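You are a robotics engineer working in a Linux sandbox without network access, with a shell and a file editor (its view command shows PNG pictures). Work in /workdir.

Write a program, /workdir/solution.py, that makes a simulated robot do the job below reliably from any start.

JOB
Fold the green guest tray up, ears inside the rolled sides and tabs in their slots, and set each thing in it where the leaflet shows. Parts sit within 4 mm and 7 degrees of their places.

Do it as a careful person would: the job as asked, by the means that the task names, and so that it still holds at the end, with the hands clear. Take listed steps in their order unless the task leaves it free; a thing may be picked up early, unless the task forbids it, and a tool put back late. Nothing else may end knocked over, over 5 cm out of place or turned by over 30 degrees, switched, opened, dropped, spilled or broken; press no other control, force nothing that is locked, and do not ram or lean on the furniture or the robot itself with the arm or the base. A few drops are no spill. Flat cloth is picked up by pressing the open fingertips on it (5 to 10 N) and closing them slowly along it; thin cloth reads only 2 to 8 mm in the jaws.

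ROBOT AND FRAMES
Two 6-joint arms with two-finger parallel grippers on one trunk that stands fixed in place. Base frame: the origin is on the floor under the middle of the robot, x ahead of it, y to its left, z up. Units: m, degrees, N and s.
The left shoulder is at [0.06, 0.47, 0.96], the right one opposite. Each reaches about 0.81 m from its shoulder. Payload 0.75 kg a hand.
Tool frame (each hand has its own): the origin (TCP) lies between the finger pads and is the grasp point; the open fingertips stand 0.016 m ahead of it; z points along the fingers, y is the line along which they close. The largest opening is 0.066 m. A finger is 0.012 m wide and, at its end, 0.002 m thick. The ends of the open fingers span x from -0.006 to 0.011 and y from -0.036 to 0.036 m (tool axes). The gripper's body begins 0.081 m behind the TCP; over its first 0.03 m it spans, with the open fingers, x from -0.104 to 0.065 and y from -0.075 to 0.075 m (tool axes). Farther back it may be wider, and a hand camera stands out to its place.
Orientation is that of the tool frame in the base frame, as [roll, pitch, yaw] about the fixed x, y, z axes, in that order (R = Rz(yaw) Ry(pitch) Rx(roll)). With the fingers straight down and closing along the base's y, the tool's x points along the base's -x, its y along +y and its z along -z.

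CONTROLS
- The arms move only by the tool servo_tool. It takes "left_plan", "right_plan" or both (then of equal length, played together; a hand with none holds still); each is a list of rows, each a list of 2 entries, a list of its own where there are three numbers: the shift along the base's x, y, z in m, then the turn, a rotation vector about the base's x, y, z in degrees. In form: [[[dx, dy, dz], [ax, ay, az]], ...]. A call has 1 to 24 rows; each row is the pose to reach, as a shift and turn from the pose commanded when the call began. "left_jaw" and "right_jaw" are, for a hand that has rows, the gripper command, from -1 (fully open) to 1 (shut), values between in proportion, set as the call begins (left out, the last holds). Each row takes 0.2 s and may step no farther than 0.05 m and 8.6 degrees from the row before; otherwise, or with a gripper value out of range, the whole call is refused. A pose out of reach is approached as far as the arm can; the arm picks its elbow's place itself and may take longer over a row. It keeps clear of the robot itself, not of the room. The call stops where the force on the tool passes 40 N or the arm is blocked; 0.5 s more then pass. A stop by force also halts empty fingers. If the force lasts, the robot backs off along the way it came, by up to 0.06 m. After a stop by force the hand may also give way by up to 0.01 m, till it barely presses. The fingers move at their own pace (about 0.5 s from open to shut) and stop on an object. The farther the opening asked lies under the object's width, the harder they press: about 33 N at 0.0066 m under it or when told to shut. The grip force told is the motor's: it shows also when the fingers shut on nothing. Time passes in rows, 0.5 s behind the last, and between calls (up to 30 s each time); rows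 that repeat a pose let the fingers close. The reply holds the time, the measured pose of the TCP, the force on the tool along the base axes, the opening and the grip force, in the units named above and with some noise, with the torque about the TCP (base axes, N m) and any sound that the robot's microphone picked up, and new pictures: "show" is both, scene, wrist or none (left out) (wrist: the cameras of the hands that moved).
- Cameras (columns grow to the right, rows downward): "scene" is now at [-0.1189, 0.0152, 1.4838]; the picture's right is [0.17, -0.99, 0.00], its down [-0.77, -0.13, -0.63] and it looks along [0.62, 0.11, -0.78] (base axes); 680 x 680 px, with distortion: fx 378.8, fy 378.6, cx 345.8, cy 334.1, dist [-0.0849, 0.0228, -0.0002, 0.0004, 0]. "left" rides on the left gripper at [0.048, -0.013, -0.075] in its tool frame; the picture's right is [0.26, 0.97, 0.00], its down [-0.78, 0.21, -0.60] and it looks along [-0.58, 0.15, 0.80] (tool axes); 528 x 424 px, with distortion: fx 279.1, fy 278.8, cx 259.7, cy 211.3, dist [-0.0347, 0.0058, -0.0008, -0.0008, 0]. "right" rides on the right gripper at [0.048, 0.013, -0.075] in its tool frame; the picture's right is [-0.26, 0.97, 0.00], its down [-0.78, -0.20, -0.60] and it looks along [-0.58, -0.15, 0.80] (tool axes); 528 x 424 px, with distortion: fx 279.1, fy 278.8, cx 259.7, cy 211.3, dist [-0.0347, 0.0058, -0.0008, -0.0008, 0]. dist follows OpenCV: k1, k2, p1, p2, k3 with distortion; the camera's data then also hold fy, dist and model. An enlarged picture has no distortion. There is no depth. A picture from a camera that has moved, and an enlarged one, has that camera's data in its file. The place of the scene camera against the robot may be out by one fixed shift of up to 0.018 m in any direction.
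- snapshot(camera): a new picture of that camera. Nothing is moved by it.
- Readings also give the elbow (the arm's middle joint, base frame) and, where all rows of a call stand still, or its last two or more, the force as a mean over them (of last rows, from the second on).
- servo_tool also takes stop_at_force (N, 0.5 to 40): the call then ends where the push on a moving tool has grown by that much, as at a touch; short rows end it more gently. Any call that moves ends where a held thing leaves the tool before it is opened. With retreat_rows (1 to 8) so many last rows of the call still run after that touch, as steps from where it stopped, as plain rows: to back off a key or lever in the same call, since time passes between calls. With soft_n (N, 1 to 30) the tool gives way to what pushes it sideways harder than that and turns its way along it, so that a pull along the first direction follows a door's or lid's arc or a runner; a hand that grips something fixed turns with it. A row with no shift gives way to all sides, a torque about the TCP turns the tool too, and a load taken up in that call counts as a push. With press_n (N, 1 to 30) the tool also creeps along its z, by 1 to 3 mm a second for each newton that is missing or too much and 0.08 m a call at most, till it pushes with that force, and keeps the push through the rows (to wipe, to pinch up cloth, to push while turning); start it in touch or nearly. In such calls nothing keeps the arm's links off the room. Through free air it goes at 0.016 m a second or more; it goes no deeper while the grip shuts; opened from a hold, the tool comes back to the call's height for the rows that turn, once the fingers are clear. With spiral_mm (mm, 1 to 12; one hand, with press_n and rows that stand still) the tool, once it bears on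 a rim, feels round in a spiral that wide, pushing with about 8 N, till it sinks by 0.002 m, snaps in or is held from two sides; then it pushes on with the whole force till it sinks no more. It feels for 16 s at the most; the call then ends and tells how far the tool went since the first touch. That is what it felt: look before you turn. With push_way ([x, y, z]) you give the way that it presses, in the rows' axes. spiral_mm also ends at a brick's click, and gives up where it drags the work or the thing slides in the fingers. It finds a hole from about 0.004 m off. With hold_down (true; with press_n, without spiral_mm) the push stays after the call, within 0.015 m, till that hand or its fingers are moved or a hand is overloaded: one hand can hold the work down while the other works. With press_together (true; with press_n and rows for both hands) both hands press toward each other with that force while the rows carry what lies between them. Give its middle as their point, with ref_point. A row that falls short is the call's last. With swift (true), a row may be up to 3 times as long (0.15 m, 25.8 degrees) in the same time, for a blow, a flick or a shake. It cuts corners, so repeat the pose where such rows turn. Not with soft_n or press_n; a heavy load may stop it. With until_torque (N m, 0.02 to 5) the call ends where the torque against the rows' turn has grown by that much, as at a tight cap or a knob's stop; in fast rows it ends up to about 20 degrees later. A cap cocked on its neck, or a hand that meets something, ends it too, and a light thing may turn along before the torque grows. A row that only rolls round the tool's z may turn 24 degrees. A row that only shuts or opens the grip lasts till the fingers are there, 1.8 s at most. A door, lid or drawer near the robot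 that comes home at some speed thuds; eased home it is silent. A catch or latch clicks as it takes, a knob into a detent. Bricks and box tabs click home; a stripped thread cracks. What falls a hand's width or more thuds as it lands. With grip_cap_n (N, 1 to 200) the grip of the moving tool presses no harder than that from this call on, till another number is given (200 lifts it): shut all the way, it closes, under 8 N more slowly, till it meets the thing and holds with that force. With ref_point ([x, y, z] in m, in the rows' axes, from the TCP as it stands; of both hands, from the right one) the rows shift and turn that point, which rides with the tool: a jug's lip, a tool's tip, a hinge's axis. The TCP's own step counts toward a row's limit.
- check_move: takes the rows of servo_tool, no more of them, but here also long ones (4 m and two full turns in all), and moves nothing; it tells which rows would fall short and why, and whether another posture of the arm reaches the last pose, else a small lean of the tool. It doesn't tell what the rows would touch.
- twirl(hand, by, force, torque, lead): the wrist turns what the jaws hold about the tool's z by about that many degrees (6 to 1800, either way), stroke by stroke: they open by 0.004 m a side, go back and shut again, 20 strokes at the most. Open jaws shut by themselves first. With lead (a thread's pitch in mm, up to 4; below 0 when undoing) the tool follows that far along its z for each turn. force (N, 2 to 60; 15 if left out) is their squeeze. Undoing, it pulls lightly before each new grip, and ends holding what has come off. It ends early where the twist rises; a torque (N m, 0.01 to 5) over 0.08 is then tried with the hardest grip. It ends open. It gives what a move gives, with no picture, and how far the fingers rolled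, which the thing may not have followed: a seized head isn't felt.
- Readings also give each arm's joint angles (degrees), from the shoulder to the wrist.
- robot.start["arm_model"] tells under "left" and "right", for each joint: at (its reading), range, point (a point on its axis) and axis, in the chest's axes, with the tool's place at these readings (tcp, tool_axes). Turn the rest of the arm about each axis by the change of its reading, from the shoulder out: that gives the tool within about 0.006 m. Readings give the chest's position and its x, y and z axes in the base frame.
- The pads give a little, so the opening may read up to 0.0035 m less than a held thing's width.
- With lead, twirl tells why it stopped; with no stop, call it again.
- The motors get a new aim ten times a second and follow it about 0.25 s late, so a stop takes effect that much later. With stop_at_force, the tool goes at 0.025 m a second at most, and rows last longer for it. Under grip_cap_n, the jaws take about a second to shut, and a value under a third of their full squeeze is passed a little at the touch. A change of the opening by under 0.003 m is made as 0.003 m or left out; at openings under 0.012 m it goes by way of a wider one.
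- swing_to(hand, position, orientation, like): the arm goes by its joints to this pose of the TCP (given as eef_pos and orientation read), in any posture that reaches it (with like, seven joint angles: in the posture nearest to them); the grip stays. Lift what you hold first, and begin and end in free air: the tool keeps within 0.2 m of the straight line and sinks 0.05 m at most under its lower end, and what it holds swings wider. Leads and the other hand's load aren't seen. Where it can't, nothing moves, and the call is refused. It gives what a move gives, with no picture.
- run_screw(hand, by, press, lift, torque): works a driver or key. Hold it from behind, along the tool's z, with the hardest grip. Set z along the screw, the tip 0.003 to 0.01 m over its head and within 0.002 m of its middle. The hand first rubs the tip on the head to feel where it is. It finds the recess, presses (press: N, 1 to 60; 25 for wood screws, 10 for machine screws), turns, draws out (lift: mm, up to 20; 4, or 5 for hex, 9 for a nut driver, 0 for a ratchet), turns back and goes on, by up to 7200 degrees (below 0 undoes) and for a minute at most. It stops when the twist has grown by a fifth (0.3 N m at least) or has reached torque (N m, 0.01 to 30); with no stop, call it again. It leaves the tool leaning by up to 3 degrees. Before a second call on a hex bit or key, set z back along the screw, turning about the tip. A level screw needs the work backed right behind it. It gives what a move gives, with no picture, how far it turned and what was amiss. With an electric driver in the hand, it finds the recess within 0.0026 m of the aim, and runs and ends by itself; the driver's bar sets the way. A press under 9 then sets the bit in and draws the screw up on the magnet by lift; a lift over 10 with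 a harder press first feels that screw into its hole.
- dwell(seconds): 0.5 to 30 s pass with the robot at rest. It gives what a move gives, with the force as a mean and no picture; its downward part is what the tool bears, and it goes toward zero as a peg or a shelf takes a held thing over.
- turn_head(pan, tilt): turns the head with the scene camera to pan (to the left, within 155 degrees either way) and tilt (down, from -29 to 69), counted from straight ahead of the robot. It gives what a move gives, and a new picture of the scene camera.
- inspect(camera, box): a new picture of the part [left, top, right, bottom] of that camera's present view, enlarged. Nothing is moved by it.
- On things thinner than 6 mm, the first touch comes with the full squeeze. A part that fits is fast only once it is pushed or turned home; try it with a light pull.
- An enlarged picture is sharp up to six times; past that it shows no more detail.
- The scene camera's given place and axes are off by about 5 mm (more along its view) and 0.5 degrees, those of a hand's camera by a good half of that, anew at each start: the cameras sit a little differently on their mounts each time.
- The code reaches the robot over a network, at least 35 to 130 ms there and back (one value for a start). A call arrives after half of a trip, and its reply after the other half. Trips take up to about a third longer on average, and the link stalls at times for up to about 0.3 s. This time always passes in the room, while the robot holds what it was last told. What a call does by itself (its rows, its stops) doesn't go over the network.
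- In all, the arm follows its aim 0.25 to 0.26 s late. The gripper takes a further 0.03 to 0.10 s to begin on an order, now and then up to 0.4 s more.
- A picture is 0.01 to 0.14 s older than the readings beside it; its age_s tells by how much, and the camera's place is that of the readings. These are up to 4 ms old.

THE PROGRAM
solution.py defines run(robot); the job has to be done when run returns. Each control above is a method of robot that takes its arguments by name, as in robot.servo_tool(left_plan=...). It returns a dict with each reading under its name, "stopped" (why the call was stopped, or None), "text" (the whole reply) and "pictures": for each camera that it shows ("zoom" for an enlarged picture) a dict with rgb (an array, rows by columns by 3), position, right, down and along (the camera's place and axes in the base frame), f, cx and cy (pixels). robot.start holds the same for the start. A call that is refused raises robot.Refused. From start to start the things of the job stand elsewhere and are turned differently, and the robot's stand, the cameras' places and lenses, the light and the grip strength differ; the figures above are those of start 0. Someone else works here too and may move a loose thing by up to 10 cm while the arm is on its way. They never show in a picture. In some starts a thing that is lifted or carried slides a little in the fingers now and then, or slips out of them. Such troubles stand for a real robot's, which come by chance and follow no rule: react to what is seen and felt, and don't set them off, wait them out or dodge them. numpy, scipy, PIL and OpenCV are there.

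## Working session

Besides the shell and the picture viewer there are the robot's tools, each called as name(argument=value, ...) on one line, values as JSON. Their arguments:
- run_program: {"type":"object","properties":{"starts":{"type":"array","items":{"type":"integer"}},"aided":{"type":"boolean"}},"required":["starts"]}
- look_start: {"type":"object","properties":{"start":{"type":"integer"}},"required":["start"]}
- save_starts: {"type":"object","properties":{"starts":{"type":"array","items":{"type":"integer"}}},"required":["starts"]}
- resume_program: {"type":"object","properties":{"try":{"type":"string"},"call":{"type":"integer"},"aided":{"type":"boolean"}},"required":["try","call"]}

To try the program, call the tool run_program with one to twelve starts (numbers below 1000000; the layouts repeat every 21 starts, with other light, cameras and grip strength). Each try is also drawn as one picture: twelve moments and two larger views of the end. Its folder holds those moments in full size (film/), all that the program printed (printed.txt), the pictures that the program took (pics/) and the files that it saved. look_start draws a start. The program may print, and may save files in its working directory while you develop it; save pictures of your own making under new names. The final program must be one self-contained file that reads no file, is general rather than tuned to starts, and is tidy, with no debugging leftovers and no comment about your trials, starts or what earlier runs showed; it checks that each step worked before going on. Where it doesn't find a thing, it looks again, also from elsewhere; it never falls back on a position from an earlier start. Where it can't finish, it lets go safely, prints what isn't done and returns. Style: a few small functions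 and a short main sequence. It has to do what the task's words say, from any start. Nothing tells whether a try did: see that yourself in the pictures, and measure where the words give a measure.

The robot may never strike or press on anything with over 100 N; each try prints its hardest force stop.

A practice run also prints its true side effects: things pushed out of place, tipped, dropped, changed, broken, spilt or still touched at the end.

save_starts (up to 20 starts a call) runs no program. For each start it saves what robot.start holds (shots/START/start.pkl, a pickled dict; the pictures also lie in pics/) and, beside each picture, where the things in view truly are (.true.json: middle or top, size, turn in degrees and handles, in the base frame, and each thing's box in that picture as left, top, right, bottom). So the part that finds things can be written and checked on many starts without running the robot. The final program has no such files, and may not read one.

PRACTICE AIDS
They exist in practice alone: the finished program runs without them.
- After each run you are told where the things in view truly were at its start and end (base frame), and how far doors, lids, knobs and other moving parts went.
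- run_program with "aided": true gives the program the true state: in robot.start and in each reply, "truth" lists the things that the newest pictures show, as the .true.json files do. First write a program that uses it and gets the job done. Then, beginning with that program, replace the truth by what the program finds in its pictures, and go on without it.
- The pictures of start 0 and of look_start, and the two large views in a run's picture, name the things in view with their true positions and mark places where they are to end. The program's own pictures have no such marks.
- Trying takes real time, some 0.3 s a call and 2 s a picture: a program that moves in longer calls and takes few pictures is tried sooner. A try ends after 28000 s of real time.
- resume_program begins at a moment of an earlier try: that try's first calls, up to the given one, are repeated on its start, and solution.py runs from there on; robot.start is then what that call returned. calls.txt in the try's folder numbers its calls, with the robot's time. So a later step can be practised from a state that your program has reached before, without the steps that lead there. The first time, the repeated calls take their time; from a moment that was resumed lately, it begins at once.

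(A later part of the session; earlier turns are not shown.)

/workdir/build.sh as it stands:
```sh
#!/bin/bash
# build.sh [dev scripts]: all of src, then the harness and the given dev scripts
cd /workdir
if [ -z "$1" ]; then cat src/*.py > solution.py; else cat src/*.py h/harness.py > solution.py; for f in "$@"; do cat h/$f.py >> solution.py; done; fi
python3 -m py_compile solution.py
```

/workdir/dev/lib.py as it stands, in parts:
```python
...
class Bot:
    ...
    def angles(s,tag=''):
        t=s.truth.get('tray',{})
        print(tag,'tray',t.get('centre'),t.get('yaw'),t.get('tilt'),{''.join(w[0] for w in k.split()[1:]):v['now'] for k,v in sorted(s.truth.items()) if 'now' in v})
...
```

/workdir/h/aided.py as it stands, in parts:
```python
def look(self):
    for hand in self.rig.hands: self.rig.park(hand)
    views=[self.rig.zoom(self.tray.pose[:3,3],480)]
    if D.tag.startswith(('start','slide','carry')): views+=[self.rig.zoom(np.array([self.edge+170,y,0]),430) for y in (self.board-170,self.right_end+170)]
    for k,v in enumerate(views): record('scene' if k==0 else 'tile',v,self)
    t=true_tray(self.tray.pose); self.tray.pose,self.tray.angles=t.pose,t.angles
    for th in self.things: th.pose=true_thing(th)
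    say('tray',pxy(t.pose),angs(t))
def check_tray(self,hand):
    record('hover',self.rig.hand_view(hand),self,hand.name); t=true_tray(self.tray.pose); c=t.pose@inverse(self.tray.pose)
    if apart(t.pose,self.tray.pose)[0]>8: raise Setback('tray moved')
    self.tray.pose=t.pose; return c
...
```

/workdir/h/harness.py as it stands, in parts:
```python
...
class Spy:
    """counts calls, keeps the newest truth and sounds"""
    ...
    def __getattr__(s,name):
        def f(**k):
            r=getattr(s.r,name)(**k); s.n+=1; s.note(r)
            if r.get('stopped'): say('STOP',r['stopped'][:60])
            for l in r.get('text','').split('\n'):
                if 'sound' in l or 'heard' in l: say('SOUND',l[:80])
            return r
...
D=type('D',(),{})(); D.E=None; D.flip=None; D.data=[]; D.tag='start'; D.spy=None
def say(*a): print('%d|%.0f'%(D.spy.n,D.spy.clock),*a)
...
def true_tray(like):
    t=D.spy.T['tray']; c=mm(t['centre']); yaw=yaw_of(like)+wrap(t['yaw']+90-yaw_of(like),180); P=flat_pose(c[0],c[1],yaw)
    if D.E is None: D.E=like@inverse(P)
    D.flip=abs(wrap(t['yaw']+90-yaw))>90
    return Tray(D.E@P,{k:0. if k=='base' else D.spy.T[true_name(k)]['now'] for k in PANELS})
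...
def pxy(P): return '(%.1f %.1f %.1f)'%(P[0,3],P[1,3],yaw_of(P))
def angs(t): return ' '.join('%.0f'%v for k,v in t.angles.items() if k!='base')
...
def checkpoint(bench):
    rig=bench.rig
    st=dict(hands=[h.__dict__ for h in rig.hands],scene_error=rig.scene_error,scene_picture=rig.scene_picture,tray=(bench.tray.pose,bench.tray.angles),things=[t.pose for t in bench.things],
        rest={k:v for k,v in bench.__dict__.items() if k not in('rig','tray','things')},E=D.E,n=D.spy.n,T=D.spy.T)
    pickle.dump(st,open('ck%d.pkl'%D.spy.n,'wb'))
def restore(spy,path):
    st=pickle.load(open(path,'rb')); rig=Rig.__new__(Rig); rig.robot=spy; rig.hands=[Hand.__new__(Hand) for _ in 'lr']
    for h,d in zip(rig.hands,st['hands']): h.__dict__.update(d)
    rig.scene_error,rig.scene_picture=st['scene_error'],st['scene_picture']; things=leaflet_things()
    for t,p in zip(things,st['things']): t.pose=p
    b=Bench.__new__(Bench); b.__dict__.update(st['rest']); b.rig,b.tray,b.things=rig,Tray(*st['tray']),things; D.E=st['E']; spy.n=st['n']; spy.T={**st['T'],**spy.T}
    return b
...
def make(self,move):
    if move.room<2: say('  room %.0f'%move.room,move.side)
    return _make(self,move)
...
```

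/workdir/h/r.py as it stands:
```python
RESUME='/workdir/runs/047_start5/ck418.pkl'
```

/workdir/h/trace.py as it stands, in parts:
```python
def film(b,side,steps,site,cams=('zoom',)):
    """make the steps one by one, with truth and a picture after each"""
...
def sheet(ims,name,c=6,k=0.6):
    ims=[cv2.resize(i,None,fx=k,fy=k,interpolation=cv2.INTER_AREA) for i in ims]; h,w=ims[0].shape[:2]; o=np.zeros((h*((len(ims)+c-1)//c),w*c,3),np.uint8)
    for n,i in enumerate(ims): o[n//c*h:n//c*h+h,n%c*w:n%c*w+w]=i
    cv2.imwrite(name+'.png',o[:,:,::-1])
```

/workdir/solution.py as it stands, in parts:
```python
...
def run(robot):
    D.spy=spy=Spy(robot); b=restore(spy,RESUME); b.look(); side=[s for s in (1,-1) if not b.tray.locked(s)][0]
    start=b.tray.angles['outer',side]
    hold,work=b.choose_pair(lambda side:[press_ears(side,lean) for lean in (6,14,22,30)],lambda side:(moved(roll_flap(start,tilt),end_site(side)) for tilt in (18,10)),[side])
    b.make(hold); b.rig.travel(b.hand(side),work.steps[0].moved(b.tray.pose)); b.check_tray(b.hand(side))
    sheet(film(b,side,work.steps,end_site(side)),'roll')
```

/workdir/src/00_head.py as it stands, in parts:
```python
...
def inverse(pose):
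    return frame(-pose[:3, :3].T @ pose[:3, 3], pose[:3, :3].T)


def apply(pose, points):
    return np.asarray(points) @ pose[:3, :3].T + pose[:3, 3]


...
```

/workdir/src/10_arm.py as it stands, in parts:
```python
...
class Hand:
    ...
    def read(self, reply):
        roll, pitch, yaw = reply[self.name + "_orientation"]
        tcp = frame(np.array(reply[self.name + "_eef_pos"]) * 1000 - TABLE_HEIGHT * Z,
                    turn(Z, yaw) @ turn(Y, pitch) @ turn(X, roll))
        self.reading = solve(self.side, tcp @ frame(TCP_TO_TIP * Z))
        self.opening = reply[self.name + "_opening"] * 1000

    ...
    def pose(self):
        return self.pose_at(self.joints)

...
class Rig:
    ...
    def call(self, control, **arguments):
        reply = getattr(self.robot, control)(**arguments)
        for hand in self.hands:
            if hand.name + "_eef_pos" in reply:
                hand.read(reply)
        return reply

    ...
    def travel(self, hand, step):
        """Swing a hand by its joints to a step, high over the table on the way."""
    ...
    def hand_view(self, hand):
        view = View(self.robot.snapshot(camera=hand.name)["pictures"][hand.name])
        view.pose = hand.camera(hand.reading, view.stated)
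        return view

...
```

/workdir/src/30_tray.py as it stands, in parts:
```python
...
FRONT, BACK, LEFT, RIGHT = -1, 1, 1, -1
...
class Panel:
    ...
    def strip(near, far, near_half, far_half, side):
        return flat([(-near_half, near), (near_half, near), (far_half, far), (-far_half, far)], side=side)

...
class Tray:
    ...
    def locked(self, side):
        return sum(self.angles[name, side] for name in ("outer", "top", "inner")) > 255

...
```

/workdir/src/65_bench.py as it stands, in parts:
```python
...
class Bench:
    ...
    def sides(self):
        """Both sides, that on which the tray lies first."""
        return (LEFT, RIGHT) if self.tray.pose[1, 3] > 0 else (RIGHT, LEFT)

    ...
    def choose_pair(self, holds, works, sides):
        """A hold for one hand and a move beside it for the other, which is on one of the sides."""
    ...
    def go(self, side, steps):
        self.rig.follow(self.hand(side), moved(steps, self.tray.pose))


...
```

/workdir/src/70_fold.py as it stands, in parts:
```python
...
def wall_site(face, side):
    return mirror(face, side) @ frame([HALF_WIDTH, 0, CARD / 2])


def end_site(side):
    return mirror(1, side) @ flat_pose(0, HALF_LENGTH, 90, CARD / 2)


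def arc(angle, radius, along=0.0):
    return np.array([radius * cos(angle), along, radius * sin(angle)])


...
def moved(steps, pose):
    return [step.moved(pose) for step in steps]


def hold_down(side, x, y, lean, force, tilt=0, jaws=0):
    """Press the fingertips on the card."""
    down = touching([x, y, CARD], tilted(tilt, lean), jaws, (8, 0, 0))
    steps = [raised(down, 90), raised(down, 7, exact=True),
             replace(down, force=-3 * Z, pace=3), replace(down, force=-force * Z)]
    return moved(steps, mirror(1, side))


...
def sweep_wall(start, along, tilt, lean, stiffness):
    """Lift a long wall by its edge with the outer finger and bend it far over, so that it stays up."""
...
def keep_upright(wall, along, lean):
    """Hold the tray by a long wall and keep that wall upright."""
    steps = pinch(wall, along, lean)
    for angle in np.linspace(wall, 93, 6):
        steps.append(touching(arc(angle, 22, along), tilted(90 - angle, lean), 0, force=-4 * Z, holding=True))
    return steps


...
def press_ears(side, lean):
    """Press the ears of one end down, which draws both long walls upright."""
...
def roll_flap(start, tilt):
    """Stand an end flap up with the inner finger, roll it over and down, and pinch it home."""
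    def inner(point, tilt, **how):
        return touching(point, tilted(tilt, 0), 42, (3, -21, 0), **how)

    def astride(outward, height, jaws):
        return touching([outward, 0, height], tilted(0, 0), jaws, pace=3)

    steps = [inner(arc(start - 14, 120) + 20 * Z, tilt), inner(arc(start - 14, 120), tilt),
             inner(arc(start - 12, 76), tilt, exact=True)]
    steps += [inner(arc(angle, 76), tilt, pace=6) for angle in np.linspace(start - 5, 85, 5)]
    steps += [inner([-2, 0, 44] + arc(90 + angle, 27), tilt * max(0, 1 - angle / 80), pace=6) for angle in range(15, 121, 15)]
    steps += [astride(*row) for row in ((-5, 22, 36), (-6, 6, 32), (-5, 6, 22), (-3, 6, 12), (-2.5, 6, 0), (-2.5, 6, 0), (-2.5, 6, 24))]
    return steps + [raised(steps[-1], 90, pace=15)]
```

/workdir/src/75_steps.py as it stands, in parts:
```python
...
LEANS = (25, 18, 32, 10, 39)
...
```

```bash
cd /workdir && python3 - <<'E'
p='src/70_fold.py'; s=open(p).read()
s=s.replace('''    steps = [inner(arc(start - 14, 120) + 20 * Z, tilt), inner(arc(start - 14, 120), tilt),
             inner(arc(start - 12, 76), tilt, exact=True)]
''','''    under = arc(start - 12, 76)
    steps = [inner(under + [24, 0, 50], tilt), inner(under + 24 * X, tilt, exact=True), inner(under, tilt, pace=6)]
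''')
open(p,'w').write(s)
E
cat > h/x2.py <<'E'
def tell(b,side,t):
    hand=b.hand(side); v=b.rig.hand_view(hand); tr=true_tray(b.tray.pose); say(t,'is',apply(inverse(b.tray.pose@end_site(side)),hand.pose[:3,3]),'j %.1f'%hand.opening,'tray',pxy(inverse(b.tray.pose)@tr.pose),D.spy.T['tray'].get('tilt'),angs(tr)); return v.rgb.astype(np.uint8)
def run(robot):
    D.spy=spy=Spy(robot); b=restore(spy,RESUME); b.look(); side=[s for s in (1,-1) if not b.tray.locked(s)][0]
    start=b.tray.angles['outer',side]; angles=b.tray.angles
    hold,work=b.choose_pair(lambda side: (moved(keep_upright(angles["wall", face], 55, lean), wall_site(face, side)) for face, lean in product((FRONT, BACK), (22, 14, 30, 6))),lambda side:(moved(roll_flap(start,tilt),end_site(side)) for tilt in (18,10)),[side])
    b.make(hold); b.rig.travel(b.hand(side),work.steps[0].moved(b.tray.pose)); b.check_tray(b.hand(side))
    ims=film(b,side,work.steps[:19],end_site(side)); checkpoint(b); say('ck'); hand=b.hand(side)
    b.go(side,[replace(work.steps[20],jaws=22)]); ims.append(tell(b,side,'centred'))
    r=b.rig.call('servo_tool',**{hand.name+'_plan':[[[0,0,0],[0,0,0]]]*12,hand.name+'_jaw':1,'grip_cap_n':3}); print(r['text']); print(r.keys()); ims.append(tell(b,side,'shut'))
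    r=b.rig.call('servo_tool',**{hand.name+'_plan':[[[0,0,0],[0,0,0]]]*3,hand.name+'_jaw':0,'grip_cap_n':200}); ims.append(tell(b,side,'open'))
    sheet(ims,'roll')
E
./build.sh aided r trace x2
```

```text
(no output)
```

resume_program(try="047_start5", call=418, aided=true)

```text
start 5: the program ran to its end; ended at 859 s after 60 calls; force stops 0; side effects: guest back is still touched; guest left inner is still touched; picture: runs/051_start5/film.png
truly, at the start (base frame, m): green guest tray middle [0.437, -0.02, 0.741], turned -96.0 degrees; mouthwash middle [0.483, -0.284, 0.776], turned -2.0 degrees; hand lotion middle [0.592, 0.191, 0.776], turned -15.0 degrees; guest soap middle [0.354, 0.185, 0.751], turned 102.0 degrees; cotton pad box middle [0.395, -0.269, 0.752], turned -104.0 degrees; lip balm tin middle [0.437, 0.229, 0.75], turned -98.0 degrees; green guest tray right front ear middle [0.349, -0.139, 0.741], turned to 0.0 degrees (shut 90.0, open 0.0); green guest tray left front ear middle [0.375, 0.114, 0.741], turned to -0.0 degrees (shut 90.0, open 0.0); green guest tray right wall top middle [0.422, -0.169, 0.741], turned to -0.0 degrees (shut 90.0, open 0.0); green guest tray right outer wall middle [0.424, -0.146, 0.741], turned to 0.0 degrees (shut 90.0, open 0.0); green guest tray right inner wall middle [0.42, -0.192, 0.741], turned to -0.0 degrees (shut 90.0, open 0.0); green guest tray front wall middle [0.36, -0.012, 0.741], turned to -0.0 degrees (shut 90.0, open 0.0); green guest tray left outer wall middle [0.45, 0.106, 0.741], turned to 0.0 degrees (shut 90.0, open 0.0); green guest tray left wall top middle [0.452, 0.13, 0.741], turned to -0.0 degrees (shut 90.0, open 0.0); green guest tray left inner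 wall middle [0.455, 0.152, 0.741], turned to -0.0 degrees (shut 90.0, open 0.0); green guest tray right back ear middle [0.499, -0.154, 0.741], turned to 0.0 degrees (shut 90.0, open 0.0)
truly, at the end (base frame, m): green guest tray middle [0.38, -0.022, 0.741], turned -89.0 degrees; mouthwash middle [0.483, -0.284, 0.776], turned -2.0 degrees; hand lotion middle [0.592, 0.191, 0.776], turned -15.0 degrees; guest soap middle [0.35, 0.217, 0.751], turned 102.0 degrees; cotton pad box middle [0.395, -0.269, 0.752], turned -104.0 degrees; lip balm tin middle [0.437, 0.229, 0.75], turned -98.0 degrees; green guest tray left inner wall middle [0.379, 0.067, 0.774], turned to 108.3 degrees (shut 90.0, open 0.0); green guest tray left outer wall middle [0.379, 0.084, 0.763], turned to 88.2 degrees (shut 90.0, open 0.0); green guest tray left wall top middle [0.379, 0.084, 0.786], turned to 25.4 degrees (shut 90.0, open 0.0); green guest tray left back ear middle [0.41, 0.081, 0.76], turned to 90.2 degrees (shut 90.0, open 0.0); green guest tray left front ear middle [0.343, 0.081, 0.765], turned to 89.0 degrees (shut 90.0, open 0.0); green guest tray right back ear middle [0.413, -0.126, 0.76], turned to 88.4 degrees (shut 90.0, open 0.0); green guest tray back wall middle [0.435, -0.022, 0.762], turned to 91.8 degrees (shut 90.0, open 0.0); green guest tray right outer wall middle [0.381, -0.145, 0.753], turned to 35.7 degrees (shut 90.0, open 0.0); green guest tray right wall top middle [0.382, -0.164, 0.767], turned to -3.8 degrees (shut 90.0, open 0.0); green guest tray right front ear middle [0.345, -0.129, 0.765], turned to 83.2 degrees (shut 90.0, open 0.0)
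truly, parts that move: green guest tray right front ear turns from 90 (shut) to 0 (open) degrees: 0 at the start, 0 to 83.4 on the way, 83.2 at the end; green guest tray left front ear turns from 90 (shut) to 0 (open) degrees: -0 at the start, -0 to 96.1 on the way, 89 at the end; green guest tray right wall top turns from 90 (shut) to 0 (open) degrees: -0 at the start, -3.8 to -0 on the way, -3.8 at the end; green guest tray right outer wall turns from 90 (shut) to 0 (open) degrees: 0 at the start, 0 to 36.1 on the way, 35.7 at the end; green guest tray right inner wall turns from 90 (shut) to 0 (open) degrees: -0 at the start, -4.3 to -0 on the way, -4.3 at the end; green guest tray front wall turns from 90 (shut) to 0 (open) degrees: -0 at the start, -0 to 70.9 on the way, 70.8 at the end; green guest tray left outer wall turns from 90 (shut) to 0 (open) degrees: 0 at the start, 0 to 90.8 on the way, 88.2 at the end; green guest tray left wall top turns from 90 (shut) to 0 (open) degrees: -0 at the start, -0 to 37.2 on the way, 25.4 at the end
-4.  -5.3 51.1] j 42/42 tray (0.0 0.0 0.0) tilt 0 71 92 95 83 90 88 91 32 48 36 -4 -4
462|846 13 want [-8. -3. 44.] is [-5.4 -5.9 45.2] j 42/42 tray (-0.0 -1.0 0.0) tilt 0 71 92 94 83 90 88 91 26 70 36 -4 -4
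464|847 14 want [-7.1 -3.  37. ] is [-6.3 -6.6 41.2] j 42/42 tray (-0.0 -1.0 0.0) tilt 0 71 92 92 83 90 88 91 19 84 36 -4 -4
466|848 15 want [-4.4 -3.  30.5] is [-6.4 -7.  38.5] j 42/42 tray (-0.0 -1.0 0.0) tilt 0 71 92 92 83 90 88 91 18 92 36 -4 -4
468|850 16 want [-5. -3. 22.] is [-8.6 -7.1 34.8] j 36/35 tray (-0.0 -1.0 0.0) tilt 0 71 92 92 83 90 88 91 18 100 36 -4 -4
470|852 17 want [-6. -3.  6.] is [-15.2  -5.4  14.6] j 32/33 tray (0.0 0.0 0.0) tilt 0 71 92 89 83 90 88 90 23 110 36 -4 -4
472|854 18 want [-5. -3.  6.] is [-10.5  -4.1   9.2] j 22/27 tray (-2.0 1.0 0.0) tilt 0 71 92 90 83 90 88 90 25 118 36 -4 -4
472|854 ck
474|855 centred is [-8.2 -1.3  7.6] j 25.6 tray (-3.9 3.1 0.0) 0 71 92 89 83 90 88 90 30 117 36 -4 -4
clock: 857.7
left_eef_pos: [0.389, 0.0779, 0.7646]
left_orientation: [179.5, -2.2, -176.2]
left_ft_force: [7.2, -9.5, -5.4]
left_mean force: [5.71, -8.86, -5.33]
left_ft_torque: [-0.07, 0.0, 0.04]
left_opening: 0.0265
left_grip_force: 4.2
left_joint angles: [49.4, 47.4, 0.0, 73.8, 1.7, 60.7, 52.3]
left_elbow: [0.23, 0.2721, 1.119]
right_eef_pos: [0.4313, -0.0795, 0.7743]
right_orientation: [-176.3, 26.8, -85.4]
right_ft_force: [-0.8, 1.3, 4.0]
right_mean force: [-1.17, 1.51, 3.14]
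right_ft_torque: [0.21, 0.04, -0.05]
right_opening: 0.0008
right_grip_force: 33.1
right_joint angles: [39.4, 41.4, 0.0, 88.6, 34.5, 35.9, -80.2]
right_elbow: [0.2482, -0.3159, 1.1449]
left joints allow a turn about the tool's z of: [220.0, -120.0]
chest position: [0.0002, -0.0001, 0.9599]
chest axes: [[1.0, 0.0, 0.0], [0.0, 1.0, 0.0], [0.0, 0.0, 1.0]]
head pan, tilt: [-0.1, 51.9]
dict_keys(['stopped', 'text', 'clock', 'left_eef_pos', 'left_orientation', 'left_ft_force', 'left_mean force', 'left_ft_torque', 'left_opening', 'left_grip_force', 'left_joint angles', 'left_elbow', 'right_eef_pos', 'right_orientation', 'right_ft_force', 'right_mean force', 'right_ft_torque', 'right_opening', 'right_grip_force', 'right_joint angles', 'right_elbow', "left joints allow a turn about the tool's z of", 'chest position', 'chest axes', 'head pan, tilt', 'truth', 'pictures'])
476|858 shut is [-7.8 -1.4  8.1] j 26.5 tray (-3.9 4.1 0.0) 0 71 92 89 83 90 88 90 31 115 36 -4 -4
478|859 open is [-8.1 -0.6  8.4] j 33.8 tray (-4.9 5.1 0.0) 0 71 92 89 83 90 88 88 25 108 36 -4 -4
```

```bash
cd /workdir && python3 - <<'E'
p='h/harness.py'; s=open(p).read()
s=s.replace("""                if 'sound' in l or 'heard' in l: say('SOUND',l[:80])""","""                if name in('servo_tool','dwell') and not l.startswith(('left','right','clock','chest','head pan','stopped','truth','picture')) and l.strip(): say('SOUND',l[:80],[k for k in r if k in l])""")
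open(p,'w').write(s)
p='h/x2.py'; s=open(p).read()
s=s.replace("""lambda side: (moved(keep_upright(angles["wall", face], 55, lean), wall_site(face, side)) for face, lean in product((FRONT, BACK), (22, 14, 30, 6)))""","lambda side:[press_ears(side,lean) for lean in (6,14,22,30)]").replace("print(r['text']); print(r.keys()); ","")
open(p,'w').write(s)
E
./build.sh aided r trace x2
```

```text
(no output)
```

resume_program(try="047_start5", call=418, aided=true)

```text
start 5: the program ran to its end; ended at 857 s after 60 calls; force stops 0; side effects: guest left inner is still touched; guest right front ear is still touched; picture: runs/052_start5/film.png
truly, at the start (base frame, m): green guest tray middle [0.437, -0.02, 0.741], turned -96.0 degrees; mouthwash middle [0.483, -0.284, 0.776], turned -2.0 degrees; hand lotion middle [0.592, 0.191, 0.776], turned -15.0 degrees; guest soap middle [0.354, 0.185, 0.751], turned 102.0 degrees; cotton pad box middle [0.395, -0.269, 0.752], turned -104.0 degrees; lip balm tin middle [0.437, 0.229, 0.75], turned -98.0 degrees; green guest tray right front ear middle [0.349, -0.139, 0.741], turned to 0.0 degrees (shut 90.0, open 0.0); green guest tray left front ear middle [0.375, 0.114, 0.741], turned to -0.0 degrees (shut 90.0, open 0.0); green guest tray right wall top middle [0.422, -0.169, 0.741], turned to -0.0 degrees (shut 90.0, open 0.0); green guest tray right outer wall middle [0.424, -0.146, 0.741], turned to 0.0 degrees (shut 90.0, open 0.0); green guest tray right inner wall middle [0.42, -0.192, 0.741], turned to -0.0 degrees (shut 90.0, open 0.0); green guest tray front wall middle [0.36, -0.012, 0.741], turned to -0.0 degrees (shut 90.0, open 0.0); green guest tray left outer wall middle [0.45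, 0.106, 0.741], turned to 0.0 degrees (shut 90.0, open 0.0); green guest tray left wall top middle [0.452, 0.13, 0.741], turned to -0.0 degrees (shut 90.0, open 0.0); green guest tray left inner wall middle [0.455, 0.152, 0.741], turned to -0.0 degrees (shut 90.0, open 0.0); green guest tray right back ear middle [0.499, -0.154, 0.741], turned to 0.0 degrees (shut 90.0, open 0.0)
truly, at the end (base frame, m): green guest tray middle [0.392, -0.013, 0.741], turned -88.0 degrees; mouthwash middle [0.483, -0.284, 0.776], turned -2.0 degrees; hand lotion middle [0.592, 0.191, 0.776], turned -15.0 degrees; guest soap middle [0.35, 0.217, 0.751], turned 102.0 degrees; cotton pad box middle [0.395, -0.269, 0.752], turned -104.0 degrees; lip balm tin middle [0.437, 0.229, 0.75], turned -98.0 degrees; green guest tray left inner wall middle [0.388, 0.076, 0.775], turned to 99.3 degrees (shut 90.0, open 0.0); green guest tray left outer wall middle [0.387, 0.094, 0.762], turned to 86.5 degrees (shut 90.0, open 0.0); green guest tray left wall top middle [0.387, 0.094, 0.785], turned to 30.7 degrees (shut 90.0, open 0.0); green guest tray right front ear middle [0.356, -0.133, 0.763], turned to 52.1 degrees (shut 90.0, open 0.0); green guest tray left back ear middle [0.423, 0.092, 0.764], turned to 88.7 degrees (shut 90.0, open 0.0); green guest tray right outer wall middle [0.397, -0.139, 0.747], turned to 15.7 degrees (shut 90.0, open 0.0); green guest tray left front ear middle [0.352, 0.089, 0.764], turned to 88.7 degrees (shut 90.0, open 0.0); green guest tray right wall top middle [0.398, -0.162, 0.753], turned to -3.8 degrees (shut 90.0, open 0.0); green guest tray right back ear middle [0.432, -0.117, 0.764], turned to 83.8 degrees (shut 90.0, open 0.0); green guest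 tray right inner wall middle [0.399, -0.184, 0.756], turned to -4.4 degrees (shut 90.0, open 0.0)
truly, parts that move: green guest tray right front ear turns from 90 (shut) to 0 (open) degrees: 0 at the start, 0 to 83.4 on the way, 52.1 at the end; green guest tray left front ear turns from 90 (shut) to 0 (open) degrees: -0 at the start, -0 to 96.9 on the way, 88.7 at the end; green guest tray right wall top turns from 90 (shut) to 0 (open) degrees: -0 at the start, -3.8 to -0 on the way, -3.8 at the end; green guest tray right outer wall turns from 90 (shut) to 0 (open) degrees: 0 at the start, 0 to 36.1 on the way, 15.7 at the end; green guest tray right inner wall turns from 90 (shut) to 0 (open) degrees: -0 at the start, -4.4 to -0 on the way, -4.4 at the end; green guest tray front wall turns from 90 (shut) to 0 (open) degrees: -0 at the start, -0 to 74.7 on the way, 70.8 at the end; green guest tray left outer wall turns from 90 (shut) to 0 (open) degrees: 0 at the start, 0 to 91.3 on the way, 86.5 at the end; green guest tray left wall top turns from 90 (shut) to 0 (open) degrees: -0 at the start, -0 to 47.6 on the way, 30.7 at the end
2.   -3.   27.4] is [112.   -2.1  26.9] j 42/42 tray (0.0 0.0 0.0) tilt 0 71 92 86 72 85 83 38 1 1 4 -3 -4
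440|828 2 want [88.  -3.  27.4] is [91.4 -4.  26.6] j 42/42 tray (1.0 -0.0 0.0) tilt 0 71 92 86 72 88 83 39 1 1 4 -3 -4
442|829 3 want [83.3 -3.  35.5] is [85.  -3.7 34.9] j 42/42 tray (1.0 -1.0 0.0) tilt 0 71 92 86 72 88 83 45 1 1 4 -3 -4
444|831 4 want [72.4 -3.  48.5] is [74.1 -3.3 47.6] j 42/42 tray (1.0 -1.0 0.0) tilt 1 71 92 86 72 89 83 54 1 1 5 -3 -4
446|832 5 want [58.8 -3.  58.8] is [60.1 -3.5 58.1] j 42/42 tray (1.0 -0.0 0.0) tilt 1 71 92 86 72 89 83 63 2 2 5 -3 -4
448|834 6 want [43.3 -3.  65.8] is [44.8 -3.8 65.3] j 42/42 tray (1.0 -0.0 0.0) tilt 2 71 92 86 72 89 83 72 3 3 6 -3 -4
450|835 7 want [26.6 -3.  69.2] is [28.6 -3.5 68. ] j 42/42 tray (1.0 -0.0 0.0) tilt 2 71 92 86 72 89 83 81 4 4 6 -3 -4
452|837 8 want [11.3 -3.  64.8] is [15.2 -4.5 63.4] j 42/42 tray (2.0 -1.0 0.0) tilt 0 71 92 92 72 90 83 91 9 8 5 -3 -4
454|838 9 want [ 5.1 -3.  63.3] is [ 9.4 -6.1 61.8] j 42/42 tray (3.0 -1.1 0.0) tilt 0 71 92 93 72 90 83 91 20 12 5 -3 -4
456|840 10 want [-0.3 -3.  60.2] is [ 4.9 -6.6 59.3] j 42/42 tray (3.0 -1.1 -1.0) tilt 0 71 92 95 72 91 83 91 32 13 5 -3 -4
458|841 11 want [-4.4 -3.  55.9] is [ 0.8 -7.1 55.3] j 42/42 tray (3.0 -1.1 -1.0) tilt 0 71 92 97 72 97 83 91 39 22 5 -3 -4
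460|842 12 want [-7.1 -3.  50.6] is [-2.4 -7.3 51.3] j 42/42 tray (4.0 -1.1 -1.0) tilt 0 71 92 96 72 104 83 91 34 44 5 -3 -4
462|843 13 want [-8. -3. 44.] is [-4.2 -7.8 46.3] j 42/41 tray (4.0 -1.1 -1.0) tilt 0 71 92 95 72 108 83 91 27 66 5 -4 -4
464|844 14 want [-7.1 -3.  37. ] is [-5.8 -7.8 42.3] j 42/42 tray (4.0 -1.1 -1.0) tilt 0 71 92 94 72 109 83 91 21 81 5 -4 -4
466|846 15 want [-4.4 -3.  30.5] is [-5.7 -8.3 39.4] j 42/42 tray (4.0 -2.1 -1.0) tilt 0 71 92 93 72 110 83 91 18 90 5 -4 -4
468|847 16 want [-5. -3. 22.] is [-9.2 -8.6 34.6] j 36/35 tray (4.0 -2.1 -1.0) tilt 0 71 92 92 72 97 83 91 18 100 5 -4 -4
470|849 17 want [-6. -3.  6.] is [-15.2  -8.5  20.4] j 32/33 tray (4.0 -1.1 -1.0) tilt 0 71 92 90 71 90 83 90 23 111 5 -4 -4
472|850 18 want [-5. -3.  6.] is [-12.1  -7.8  16.7] j 22/24 tray (3.0 -2.1 -1.0) tilt 0 71 92 90 70 90 84 90 30 117 15 -4 -4
472|850 ck
474|852 centred is [-10.8  -7.1  15. ] j 22.7 tray (3.0 -1.1 -1.0) 0 71 92 89 70 90 84 90 36 114 15 -4 -4
476|855 shut is [-3.9 -4.5  8. ] j 14.3 tray (3.0 1.9 0.0) 0 71 92 90 65 90 84 90 48 119 16 -4 -4
478|857 open is [-3.  -3.2  5.4] j 33.2 tray (3.2 10.9 1.0) 0 71 92 89 52 89 84 86 31 99 16 -4 -4
```

```bash
cd /workdir && head -14 runs/052_start5/printed.txt
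```

```text
421|0 tray (391.1 -23.3 -0.0) 71 67 86 83 85 85 38 1 1 36 -4 -4
436|824 0 want [112.   -3.   77.4] is [113.   -1.6  76. ] j 42/42 tray (0.0 0.0 0.0) tilt 0 71 92 86 72 85 83 38 1 1 4 -3 -4
438|826 1 want [112.   -3.   27.4] is [112.   -2.1  26.9] j 42/42 tray (0.0 0.0 0.0) tilt 0 71 92 86 72 85 83 38 1 1 4 -3 -4
440|828 2 want [88.  -3.  27.4] is [91.4 -4.  26.6] j 42/42 tray (1.0 -0.0 0.0) tilt 0 71 92 86 72 88 83 39 1 1 4 -3 -4
442|829 3 want [83.3 -3.  35.5] is [85.  -3.7 34.9] j 42/42 tray (1.0 -1.0 0.0) tilt 0 71 92 86 72 88 83 45 1 1 4 -3 -4
444|831 4 want [72.4 -3.  48.5] is [74.1 -3.3 47.6] j 42/42 tray (1.0 -1.0 0.0) tilt 1 71 92 86 72 89 83 54 1 1 5 -3 -4
446|832 5 want [58.8 -3.  58.8] is [60.1 -3.5 58.1] j 42/42 tray (1.0 -0.0 0.0) tilt 1 71 92 86 72 89 83 63 2 2 5 -3 -4
448|834 6 want [43.3 -3.  65.8] is [44.8 -3.8 65.3] j 42/42 tray (1.0 -0.0 0.0) tilt 2 71 92 86 72 89 83 72 3 3 6 -3 -4
450|835 7 want [26.6 -3.  69.2] is [28.6 -3.5 68. ] j 42/42 tray (1.0 -0.0 0.0) tilt 2 71 92 86 72 89 83 81 4 4 6 -3 -4
452|837 8 want [11.3 -3.  64.8] is [15.2 -4.5 63.4] j 42/42 tray (2.0 -1.0 0.0) tilt 0 71 92 92 72 90 83 91 9 8 5 -3 -4
454|838 9 want [ 5.1 -3.  63.3] is [ 9.4 -6.1 61.8] j 42/42 tray (3.0 -1.1 0.0) tilt 0 71 92 93 72 90 83 91 20 12 5 -3 -4
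456|840 10 want [-0.3 -3.  60.2] is [ 4.9 -6.6 59.3] j 42/42 tray (3.0 -1.1 -1.0) tilt 0 71 92 95 72 91 83 91 32 13 5 -3 -4
458|841 11 want [-4.4 -3.  55.9] is [ 0.8 -7.1 55.3] j 42/42 tray (3.0 -1.1 -1.0) tilt 0 71 92 97 72 97 83 91 39 22 5 -3 -4
460|842 12 want [-7.1 -3.  50.6] is [-2.4 -7.3 51.3] j 42/42 tray (4.0 -1.1 -1.0) tilt 0 71 92 96 72 104 83 91 34 44 5 -3 -4
```

```bash
cd /workdir && cat > h/x3.py <<'E'
def run(robot):
    D.spy=spy=Spy(robot); b=restore(spy,RESUME); b.look()
    hold,work=b.choose_pair(lambda side: (hold_down(side, 25, y, lean, 10) for y, lean in product((55, 75), (35, 28, 42))),
                    lambda side: (moved(sweep_wall(0, along, tilt, lean, 2.0), wall_site(FRONT, side))
                                  for tilt, along, lean in product((20, 14, 9), (0, 15), LEANS)), b.sides())
    side=work.side
    b.make(hold); b.rig.travel(b.hand(side),work.steps[0].moved(b.tray.pose)); b.check_tray(b.hand(side)); b.go(side,work.steps[:11])
    sheet(film(b,side,work.steps[11:],wall_site(FRONT,side),('other',)),'wall')
E
echo "RESUME='/workdir/runs/047_start2/ck92.pkl'" > h/r.py; ./build.sh aided r trace x3
```

```text
(no output)
```

resume_program(try="047_start2", call=92, aided=true)

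```text
start 2: the program ran to its end; ended at 229 s after 71 calls; force stops 0; side effects: guest is still touched; picture: runs/053_start2/film.png
truly, at the start (base frame, m): green guest tray middle [0.465, -0.042, 0.741], turned -83.0 degrees; mouthwash middle [0.572, -0.307, 0.776], turned 107.0 degrees; hand lotion middle [0.568, 0.231, 0.776], turned -153.0 degrees; guest soap middle [0.426, 0.232, 0.751], turned 4.0 degrees; cotton pad box middle [0.477, -0.285, 0.752], turned 148.0 degrees; lip balm tin middle [0.505, 0.22, 0.75], turned -16.0 degrees; green guest tray left front ear middle [0.374, 0.075, 0.741], turned to -0.0 degrees (shut 90.0, open 0.0); green guest tray left wall top middle [0.446, 0.107, 0.741], turned to -0.0 degrees (shut 90.0, open 0.0); green guest tray left inner wall middle [0.443, 0.13, 0.741], turned to -0.0 degrees (shut 90.0, open 0.0); green guest tray left outer wall middle [0.449, 0.084, 0.741], turned to 0.0 degrees (shut 90.0, open 0.0); green guest tray right front ear middle [0.406, -0.178, 0.741], turned to 0.0 degrees (shut 90.0, open 0.0); green guest tray front wall middle [0.388, -0.052, 0.741], turned to -0.0 degrees (shut 90.0, open 0.0); green guest tray left back ear middle [0.523, 0.094, 0.741], turned to 0.0 degrees (shut 90.0, open 0.0); green guest tray right outer wall middle [0.481, -0.168, 0.741], turned to 0.0 degrees (shut 90.0, open 0.0); green guest tray right wall top middle [0.484, -0.191, 0.741], turned to -0.0 degrees (shut 90.0, open 0.0); green guest tray right inner wall middle [0.487, -0.214, 0.741], turned to -0.0 degrees (shut 90.0, open 0.0)
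truly, at the end (base frame, m): green guest tray middle [0.441, 0.002, 0.741], turned -86.0 degrees; mouthwash middle [0.572, -0.307, 0.776], turned 107.0 degrees; hand lotion middle [0.568, 0.231, 0.776], turned -153.0 degrees; guest soap middle [0.426, 0.232, 0.751], turned 4.0 degrees; cotton pad box middle [0.477, -0.285, 0.752], turned 148.0 degrees; green guest tray right outer wall middle [0.449, -0.124, 0.741], turned to 0.0 degrees (shut 90.0, open 0.0); green guest tray back wall middle [0.518, 0.007, 0.741], turned to 1.2 degrees (shut 90.0, open 0.0); green guest tray front wall middle [0.386, -0.001, 0.762], turned to 92.7 degrees (shut 90.0, open 0.0); green guest tray right back ear middle [0.525, -0.12, 0.741], turned to 0.1 degrees (shut 90.0, open 0.0); green guest tray right wall top middle [0.451, -0.148, 0.741], turned to -0.0 degrees (shut 90.0, open 0.0); green guest tray right front ear middle [0.379, -0.124, 0.761], turned to -38.7 degrees (shut 90.0, open 0.0); green guest tray right inner wall middle [0.452, -0.171, 0.741], turned to -0.0 degrees (shut 90.0, open 0.0); green guest tray left front ear middle [0.364, 0.12, 0.761], turned to -38.7 degrees (shut 90.0, open 0.0); green guest tray left outer wall middle [0.433, 0.129, 0.741], turned to 0.2 degrees (shut 90.0, open 0.0); green guest tray left wall top middle [0.432, 0.152, 0.741], turned to 0.0 degrees (shut 90.0, open 0.0); green guest tray left inner wall middle [0.43, 0.175, 0.741], turned to 0.0 degrees (shut 90.0, open 0.0)
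truly, parts that move: green guest tray left front ear turns from 90 (shut) to 0 (open) degrees: -0 at the start, -75.1 to -0 on the way, -38.7 at the end; green guest tray left wall top turns from 90 (shut) to 0 (open) degrees: -0 at the start, -0 to -0 on the way, 0 at the end; green guest tray left inner wall turns from 90 (shut) to 0 (open) degrees: -0 at the start, -0 to -0 on the way, 0 at the end; green guest tray left outer wall turns from 90 (shut) to 0 (open) degrees: 0 at the start, 0 to 0.4 on the way, 0.2 at the end; green guest tray right front ear turns from 90 (shut) to 0 (open) degrees: 0 at the start, -75.1 to 0 on the way, -38.7 at the end; green guest tray front wall turns from 90 (shut) to 0 (open) degrees: -0 at the start, -0 to 162.2 on the way, 92.7 at the end; green guest tray left back ear turns from 90 (shut) to 0 (open) degrees: 0 at the start, 0 to 0 on the way, -0 at the end; green guest tray right outer wall turns from 90 (shut) to 0 (open) degrees: 0 at the start, 0 to 0.1 on the way, 0 at the end
95|0 tray (436.1 3.4 7.6) 0 0 0 0 0 0 0 0 0 0 -0 -0
111|207 0 want [-30.6  -2.7  44.5] is [-31.8  -2.8  45.7] j 66/66 tray (6.9 -0.9 -3.0) tilt 0 80 1 0 0 0 0 0 0 0 0 -0 -0
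114|208 1 want [-38.9  -2.7  43.4] is [-39.8  -2.3  44.8] j 66/66 tray (6.9 -0.9 -3.0) tilt 0 95 1 0 0 0 0 0 0 0 0 -0 -0
117|210 2 want [-46.6  -2.7  40.2] is [-49.4   0.   40.1] j 66/66 tray (6.9 -0.9 -3.0) tilt 0 116 1 0 0 0 0 0 0 0 0 -0 -0
120|211 3 want [-51.1  -2.7  37. ] is [-53.9   0.7  37.2] j 66/66 tray (6.9 -0.9 -3.0) tilt 0 127 1 0 0 0 0 0 0 0 0 -0 -0
123|212 4 want [-55.1  -2.7  33. ] is [-57.9   0.8  33.5] j 66/66 tray (6.9 -0.9 -3.0) tilt 0 139 1 -3 -3 0 0 0 0 0 0 -0 -0
126|214 5 want [-58.3  -2.7  28.5] is [-59.8   0.3  30.7] j 66/66 tray (6.8 -1.8 -3.0) tilt 0 146 1 -17 -17 0 0 0 0 0 0 -0 -0
129|215 6 want [-60.2  -2.7  24.5] is [-61.4   0.2  28.3] j 66/66 tray (6.8 -1.8 -3.0) tilt 0 152 1 -33 -33 0 0 0 0 0 0 -0 -0
132|216 7 want [-61.5  -2.7  20.8] is [-63.2   0.2  24.6] j 66/66 tray (6.8 -1.8 -3.0) tilt 0 162 1 -71 -71 0 0 0 0 0 0 -0 -0
135|217 8 want [-61.5  -2.7  20.8] is [-63.4   0.1  24.3] j 66/66 tray (6.8 -1.8 -3.0) tilt 0 162 1 -74 -74 0 0 0 0 0 0 -0 -0
138|218 9 want [-61.5  -2.7  20.8] is [-63.5  -0.   24.2] j 66/66 tray (6.8 -1.8 -3.0) tilt 0 162 1 -75 -75 0 0 0 0 0 0 -0 -0
141|220 10 want [-58.3  -2.7  28.5] is [-58.1  -4.9  32.2] j 66/66 tray (6.8 -1.8 -3.0) tilt 0 143 1 -39 -39 0 0 0 0 0 0 -0 -0
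144|221 11 want [-53.2  -2.7  35.1] is [-51.2  -5.   37.8] j 66/66 tray (6.8 -1.8 -3.0) tilt 0 123 1 -39 -39 0 0 0 0 0 0 -0 -0
147|222 12 want [-46.6  -2.7  40.2] is [-44.3  -3.9  40.5] j 66/66 tray (6.8 -1.8 -3.0) tilt 0 106 1 -39 -39 0 0 0 0 0 0 -0 -0
150|224 13 want [-36.1  -2.7  44. ] is [-35.   -4.9  45.6] j 66/66 tray (6.8 -1.8 -3.0) tilt 0 93 1 -39 -39 0 0 0 0 0 0 -0 -0
153|225 14 want [-25.   -2.7  44. ] is [-23.6  -2.8  44.9] j 66/66 tray (6.8 -1.8 -3.0) tilt 0 93 1 -39 -39 0 0 0 0 0 0 -0 -0
156|226 15 want [-14.6  -2.7  40.2] is [-13.6  -1.9  41.2] j 66/66 tray (6.8 -1.8 -3.0) tilt 0 93 1 -39 -39 0 0 0 0 0 0 -0 -0
159|228 16 want [-10.   -2.7  37. ] is [-7.7 -4.  38.5] j 66/66 tray (6.8 -1.8 -3.0) tilt 0 93 1 -39 -39 0 0 0 0 0 0 -0 -0
162|229 17 want [ 4.4 -2.7 87.5] is [ 4.5 -3.9 89. ] j 66/66 tray (6.8 -1.8 -3.0) tilt 0 93 1 -39 -39 -0 0 0 0 0 0 -0 -0
```

```bash
cd /workdir && cat > h/x3.py <<'E'
def run(robot):
    D.spy=spy=Spy(robot); b=restore(spy,RESUME); b.look()
    hold,work=b.choose_pair(lambda side: (hold_down(side, 25, y, lean, 10) for y, lean in product((55, 75), (35, 28, 42))),
                    lambda side: (moved(sweep_wall(0, along, tilt, lean, 2.0), wall_site(FRONT, side))
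                                  for tilt, along, lean in product((20, 14, 9), (0, 15), LEANS)), b.sides())
    side=work.side; hand=b.hand(side); S=work.steps
    def tell(t): b.rig.hand_view(hand); tr=true_tray(b.tray.pose); say(t,pxy(inverse(b.tray.pose)@tr.pose),angs(tr)[:20]); return tr
    b.make(hold); b.rig.travel(hand,S[0].moved(b.tray.pose)); b.check_tray(hand)
    for k in range(11): b.go(side,[S[k]]); tell(k)
    b.tray.pose=tell('up').pose
    for top,wait in ((14,0),(14,5),(14,25),(16,0),(16,25),(18,0),(18,25)):
        b.go(side,S[11:top+1]); tell('top')
        if wait: b.rig.call('dwell',seconds=wait); tell('held %d'%wait)
        b.go(side,S[22 if top>14 else 23:-1]); tell('free'); b.rig.call('dwell',seconds=20); tell('later')
E
./build.sh aided r trace x3
```

```text
(no output)
```

resume_program(try="047_start2", call=92, aided=true)

```text
start 2: the program ran to its end; ended at 486 s after 88 calls; force stops 0; side effects: guest is still touched; picture: runs/054_start2/film.png
truly, at the start (base frame, m): green guest tray middle [0.465, -0.042, 0.741], turned -83.0 degrees; mouthwash middle [0.572, -0.307, 0.776], turned 107.0 degrees; hand lotion middle [0.568, 0.231, 0.776], turned -153.0 degrees; guest soap middle [0.426, 0.232, 0.751], turned 4.0 degrees; cotton pad box middle [0.477, -0.285, 0.752], turned 148.0 degrees; lip balm tin middle [0.505, 0.22, 0.75], turned -16.0 degrees; green guest tray left front ear middle [0.374, 0.075, 0.741], turned to -0.0 degrees (shut 90.0, open 0.0); green guest tray left wall top middle [0.446, 0.107, 0.741], turned to -0.0 degrees (shut 90.0, open 0.0); green guest tray left inner wall middle [0.443, 0.13, 0.741], turned to -0.0 degrees (shut 90.0, open 0.0); green guest tray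 left outer wall middle [0.449, 0.084, 0.741], turned to 0.0 degrees (shut 90.0, open 0.0); green guest tray right front ear middle [0.406, -0.178, 0.741], turned to 0.0 degrees (shut 90.0, open 0.0); green guest tray front wall middle [0.388, -0.052, 0.741], turned to -0.0 degrees (shut 90.0, open 0.0); green guest tray left back ear middle [0.523, 0.094, 0.741], turned to 0.0 degrees (shut 90.0, open 0.0); green guest tray right outer wall middle [0.481, -0.168, 0.741], turned to 0.0 degrees (shut 90.0, open 0.0); green guest tray right wall top middle [0.484, -0.191, 0.741], turned to -0.0 degrees (shut 90.0, open 0.0); green guest tray right inner wall middle [0.487, -0.214, 0.741], turned to -0.0 degrees (shut 90.0, open 0.0)
truly, at the end (base frame, m): green guest tray middle [0.446, -0.001, 0.741], turned -87.0 degrees; mouthwash middle [0.572, -0.307, 0.776], turned 107.0 degrees; hand lotion middle [0.568, 0.231, 0.776], turned -153.0 degrees; guest soap middle [0.426, 0.232, 0.751], turned 4.0 degrees; cotton pad box middle [0.477, -0.285, 0.752], turned 148.0 degrees; green guest tray front wall middle [0.394, -0.003, 0.762], turned to 98.7 degrees (shut 90.0, open 0.0); green guest tray right outer wall middle [0.452, -0.127, 0.741], turned to 0.3 degrees (shut 90.0, open 0.0); green guest tray back wall middle [0.523, 0.003, 0.741], turned to 0.9 degrees (shut 90.0, open 0.0); green guest tray right back ear middle [0.528, -0.124, 0.741], turned to 0.3 degrees (shut 90.0, open 0.0); green guest tray right wall top middle [0.453, -0.151, 0.741], turned to 0.1 degrees (shut 90.0, open 0.0); green guest tray right front ear middle [0.382, -0.123, 0.763], turned to -47.2 degrees (shut 90.0, open 0.0); green guest tray right inner wall middle [0.454, -0.174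, 0.741], turned to 0.0 degrees (shut 90.0, open 0.0); green guest tray left front ear middle [0.37, 0.116, 0.763], turned to -47.2 degrees (shut 90.0, open 0.0); green guest tray left outer wall middle [0.44, 0.126, 0.741], turned to 0.1 degrees (shut 90.0, open 0.0); green guest tray left inner wall middle [0.438, 0.172, 0.741], turned to -0.1 degrees (shut 90.0, open 0.0); guest tray leaflet middle [0.687, -0.035, 0.888], turned -90.0 degrees
truly, parts that move: green guest tray left front ear turns from 90 (shut) to 0 (open) degrees: -0 at the start, -82 to -0 on the way, -47.2 at the end; green guest tray left wall top turns from 90 (shut) to 0 (open) degrees: -0 at the start, -0.1 to -0 on the way, -0.1 at the end; green guest tray left inner wall turns from 90 (shut) to 0 (open) degrees: -0 at the start, -0.1 to -0 on the way, -0.1 at the end; green guest tray left outer wall turns from 90 (shut) to 0 (open) degrees: 0 at the start, 0 to 0.5 on the way, 0.1 at the end; green guest tray right front ear turns from 90 (shut) to 0 (open) degrees: 0 at the start, -82 to 0 on the way, -47.2 at the end; green guest tray front wall turns from 90 (shut) to 0 (open) degrees: -0 at the start, -0 to 164.3 on the way, 98.7 at the end; green guest tray left back ear turns from 90 (shut) to 0 (open) degrees: 0 at the start, 0 to 0 on the way, -0 at the end; green guest tray right outer wall turns from 90 (shut) to 0 (open) degrees: 0 at the start, 0 to 0.4 on the way, 0.3 at the end
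95|0 tray (436.1 3.4 7.6) 0 0 0 0 0 0 0 0 0 0 -0 -0
104|193 0 (0.0 0.0 0.0) 0 0 0 0 0 0 0 0 0 0 
108|198 1 (0.0 0.0 0.0) 0 0 0 0 0 0 0 0 0 0 
113|204 2 (0.0 0.0 0.0) 0 0 0 0 0 0 0 0 0 0 
115|205 3 (0.0 0.0 0.0) 1 0 0 0 0 0 0 0 0 0 
117|206 4 (0.0 0.0 0.0) 5 0 0 0 0 0 0 0 0 0 
119|207 5 (0.0 0.0 -1.0) 12 0 0 0 0 0 0 0 0 0
121|209 6 (1.0 -0.1 -1.0) 14 1 0 0 0 0 0 0 0 0
123|210 7 (1.0 -0.1 -1.0) 17 2 0 0 0 0 0 0 0 0
125|211 8 (1.9 -1.2 -1.0) 21 2 0 0 0 0 0 0 0 0
127|212 9 (3.8 -1.5 -2.0) 40 2 0 0 0 0 0 0 0 0
129|214 10 (7.9 -1.0 -4.0) 64 1 0 0 0 0 0 0 0 0
130|214 up (7.9 -1.0 -4.0) 64 1 0 0 0 0 0 0 0 0
132|217 top (0.0 0.0 -0.0) 139 1 -2 -2 0 0 0 0 
134|219 free (0.0 0.0 -0.0) 71 1 -1 -1 0 0 0 0 0
136|240 later (0.0 0.0 -0.0) 71 1 -1 -1 0 0 0 0 0
138|243 top (0.0 0.0 -0.0) 141 1 -7 -7 0 0 0 0 
140|249 held 5 (0.0 0.0 -0.0) 143 1 -12 -12 0 0 0 
142|251 free (0.0 0.0 -0.0) 84 1 -0 -0 0 0 0 0 0
144|272 later (0.0 0.0 -0.0) 84 1 -0 -0 0 0 0 0 0
146|275 top (0.0 0.0 -0.0) 142 1 -8 -8 0 0 0 0 
148|301 held 25 (0.9 -1.1 -0.0) 145 1 -18 -18 0 0 0 
150|303 free (0.9 -1.1 -0.0) 87 1 -6 -6 0 0 0 0 0
152|324 later (0.9 -1.1 -0.0) 87 1 -6 -6 0 0 0 0 0
154|328 top (1.9 -1.1 -0.0) 156 1 -47 -47 0 0 0 
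156|331 free (1.9 -1.1 -0.0) 90 1 -28 -28 0 0 0 -
158|351 later (1.9 -1.1 -0.0) 90 1 -28 -28 0 0 0 -
160|355 top (1.9 -1.1 -0.0) 160 1 -66 -66 -0 0 0
162|381 held 25 (1.9 -2.1 -0.0) 162 1 -77 -77 -0 0 0
164|384 free (1.9 -2.1 -0.0) 97 1 -44 -44 -0 0 0 
166|404 later (1.9 -2.1 -0.0) 97 1 -44 -44 -0 0 0 
168|409 top (1.9 -2.1 -0.0) 164 1 -76 -76 -0 0 0
170|412 free (1.9 -2.1 -0.0) 98 1 -44 -44 -0 0 0 
172|432 later (1.9 -2.1 -0.0) 98 1 -44 -44 -0 0 0 
174|437 top (2.9 -2.2 -0.0) 164 1 -76 -76 -0 0 0
176|462 held 25 (3.8 -4.2 -0.0) 164 1 -82 -82 -0 0 0
178|465 free (3.8 -4.2 -0.0) 99 1 -47 -47 -0 0 0 
180|486 later (3.8 -4.2 -0.0) 99 1 -47 -47 -0 0 0
```

```bash
cd /workdir && cat > h/x3.py <<'E'
def run(robot):
    D.spy=spy=Spy(robot); b=restore(spy,RESUME); b.look()
    hold,work=b.choose_pair(lambda side: (hold_down(side, 25, y, lean, 10) for y, lean in product((55, 75), (35, 28, 42))),
                    lambda side: (moved(sweep_wall(0, along, tilt, lean, 2.0), wall_site(FRONT, side))
                                  for tilt, along, lean in product((20, 14, 9), (0, 15), LEANS)), b.sides())
    side=work.side; print(side,work.steps[0].pose,hold.steps[-1].pose)
    b.make(hold); b.rig.travel(b.hand(side),work.steps[0].moved(b.tray.pose)); b.check_tray(b.hand(side)); b.go(side,work.steps[:2])
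    sheet(film(b,side,work.steps[2:12],wall_site(FRONT,side),('other',)),'wall',4,0.8)
E
./build.sh aided r trace x3
```

```text
(no output)
```

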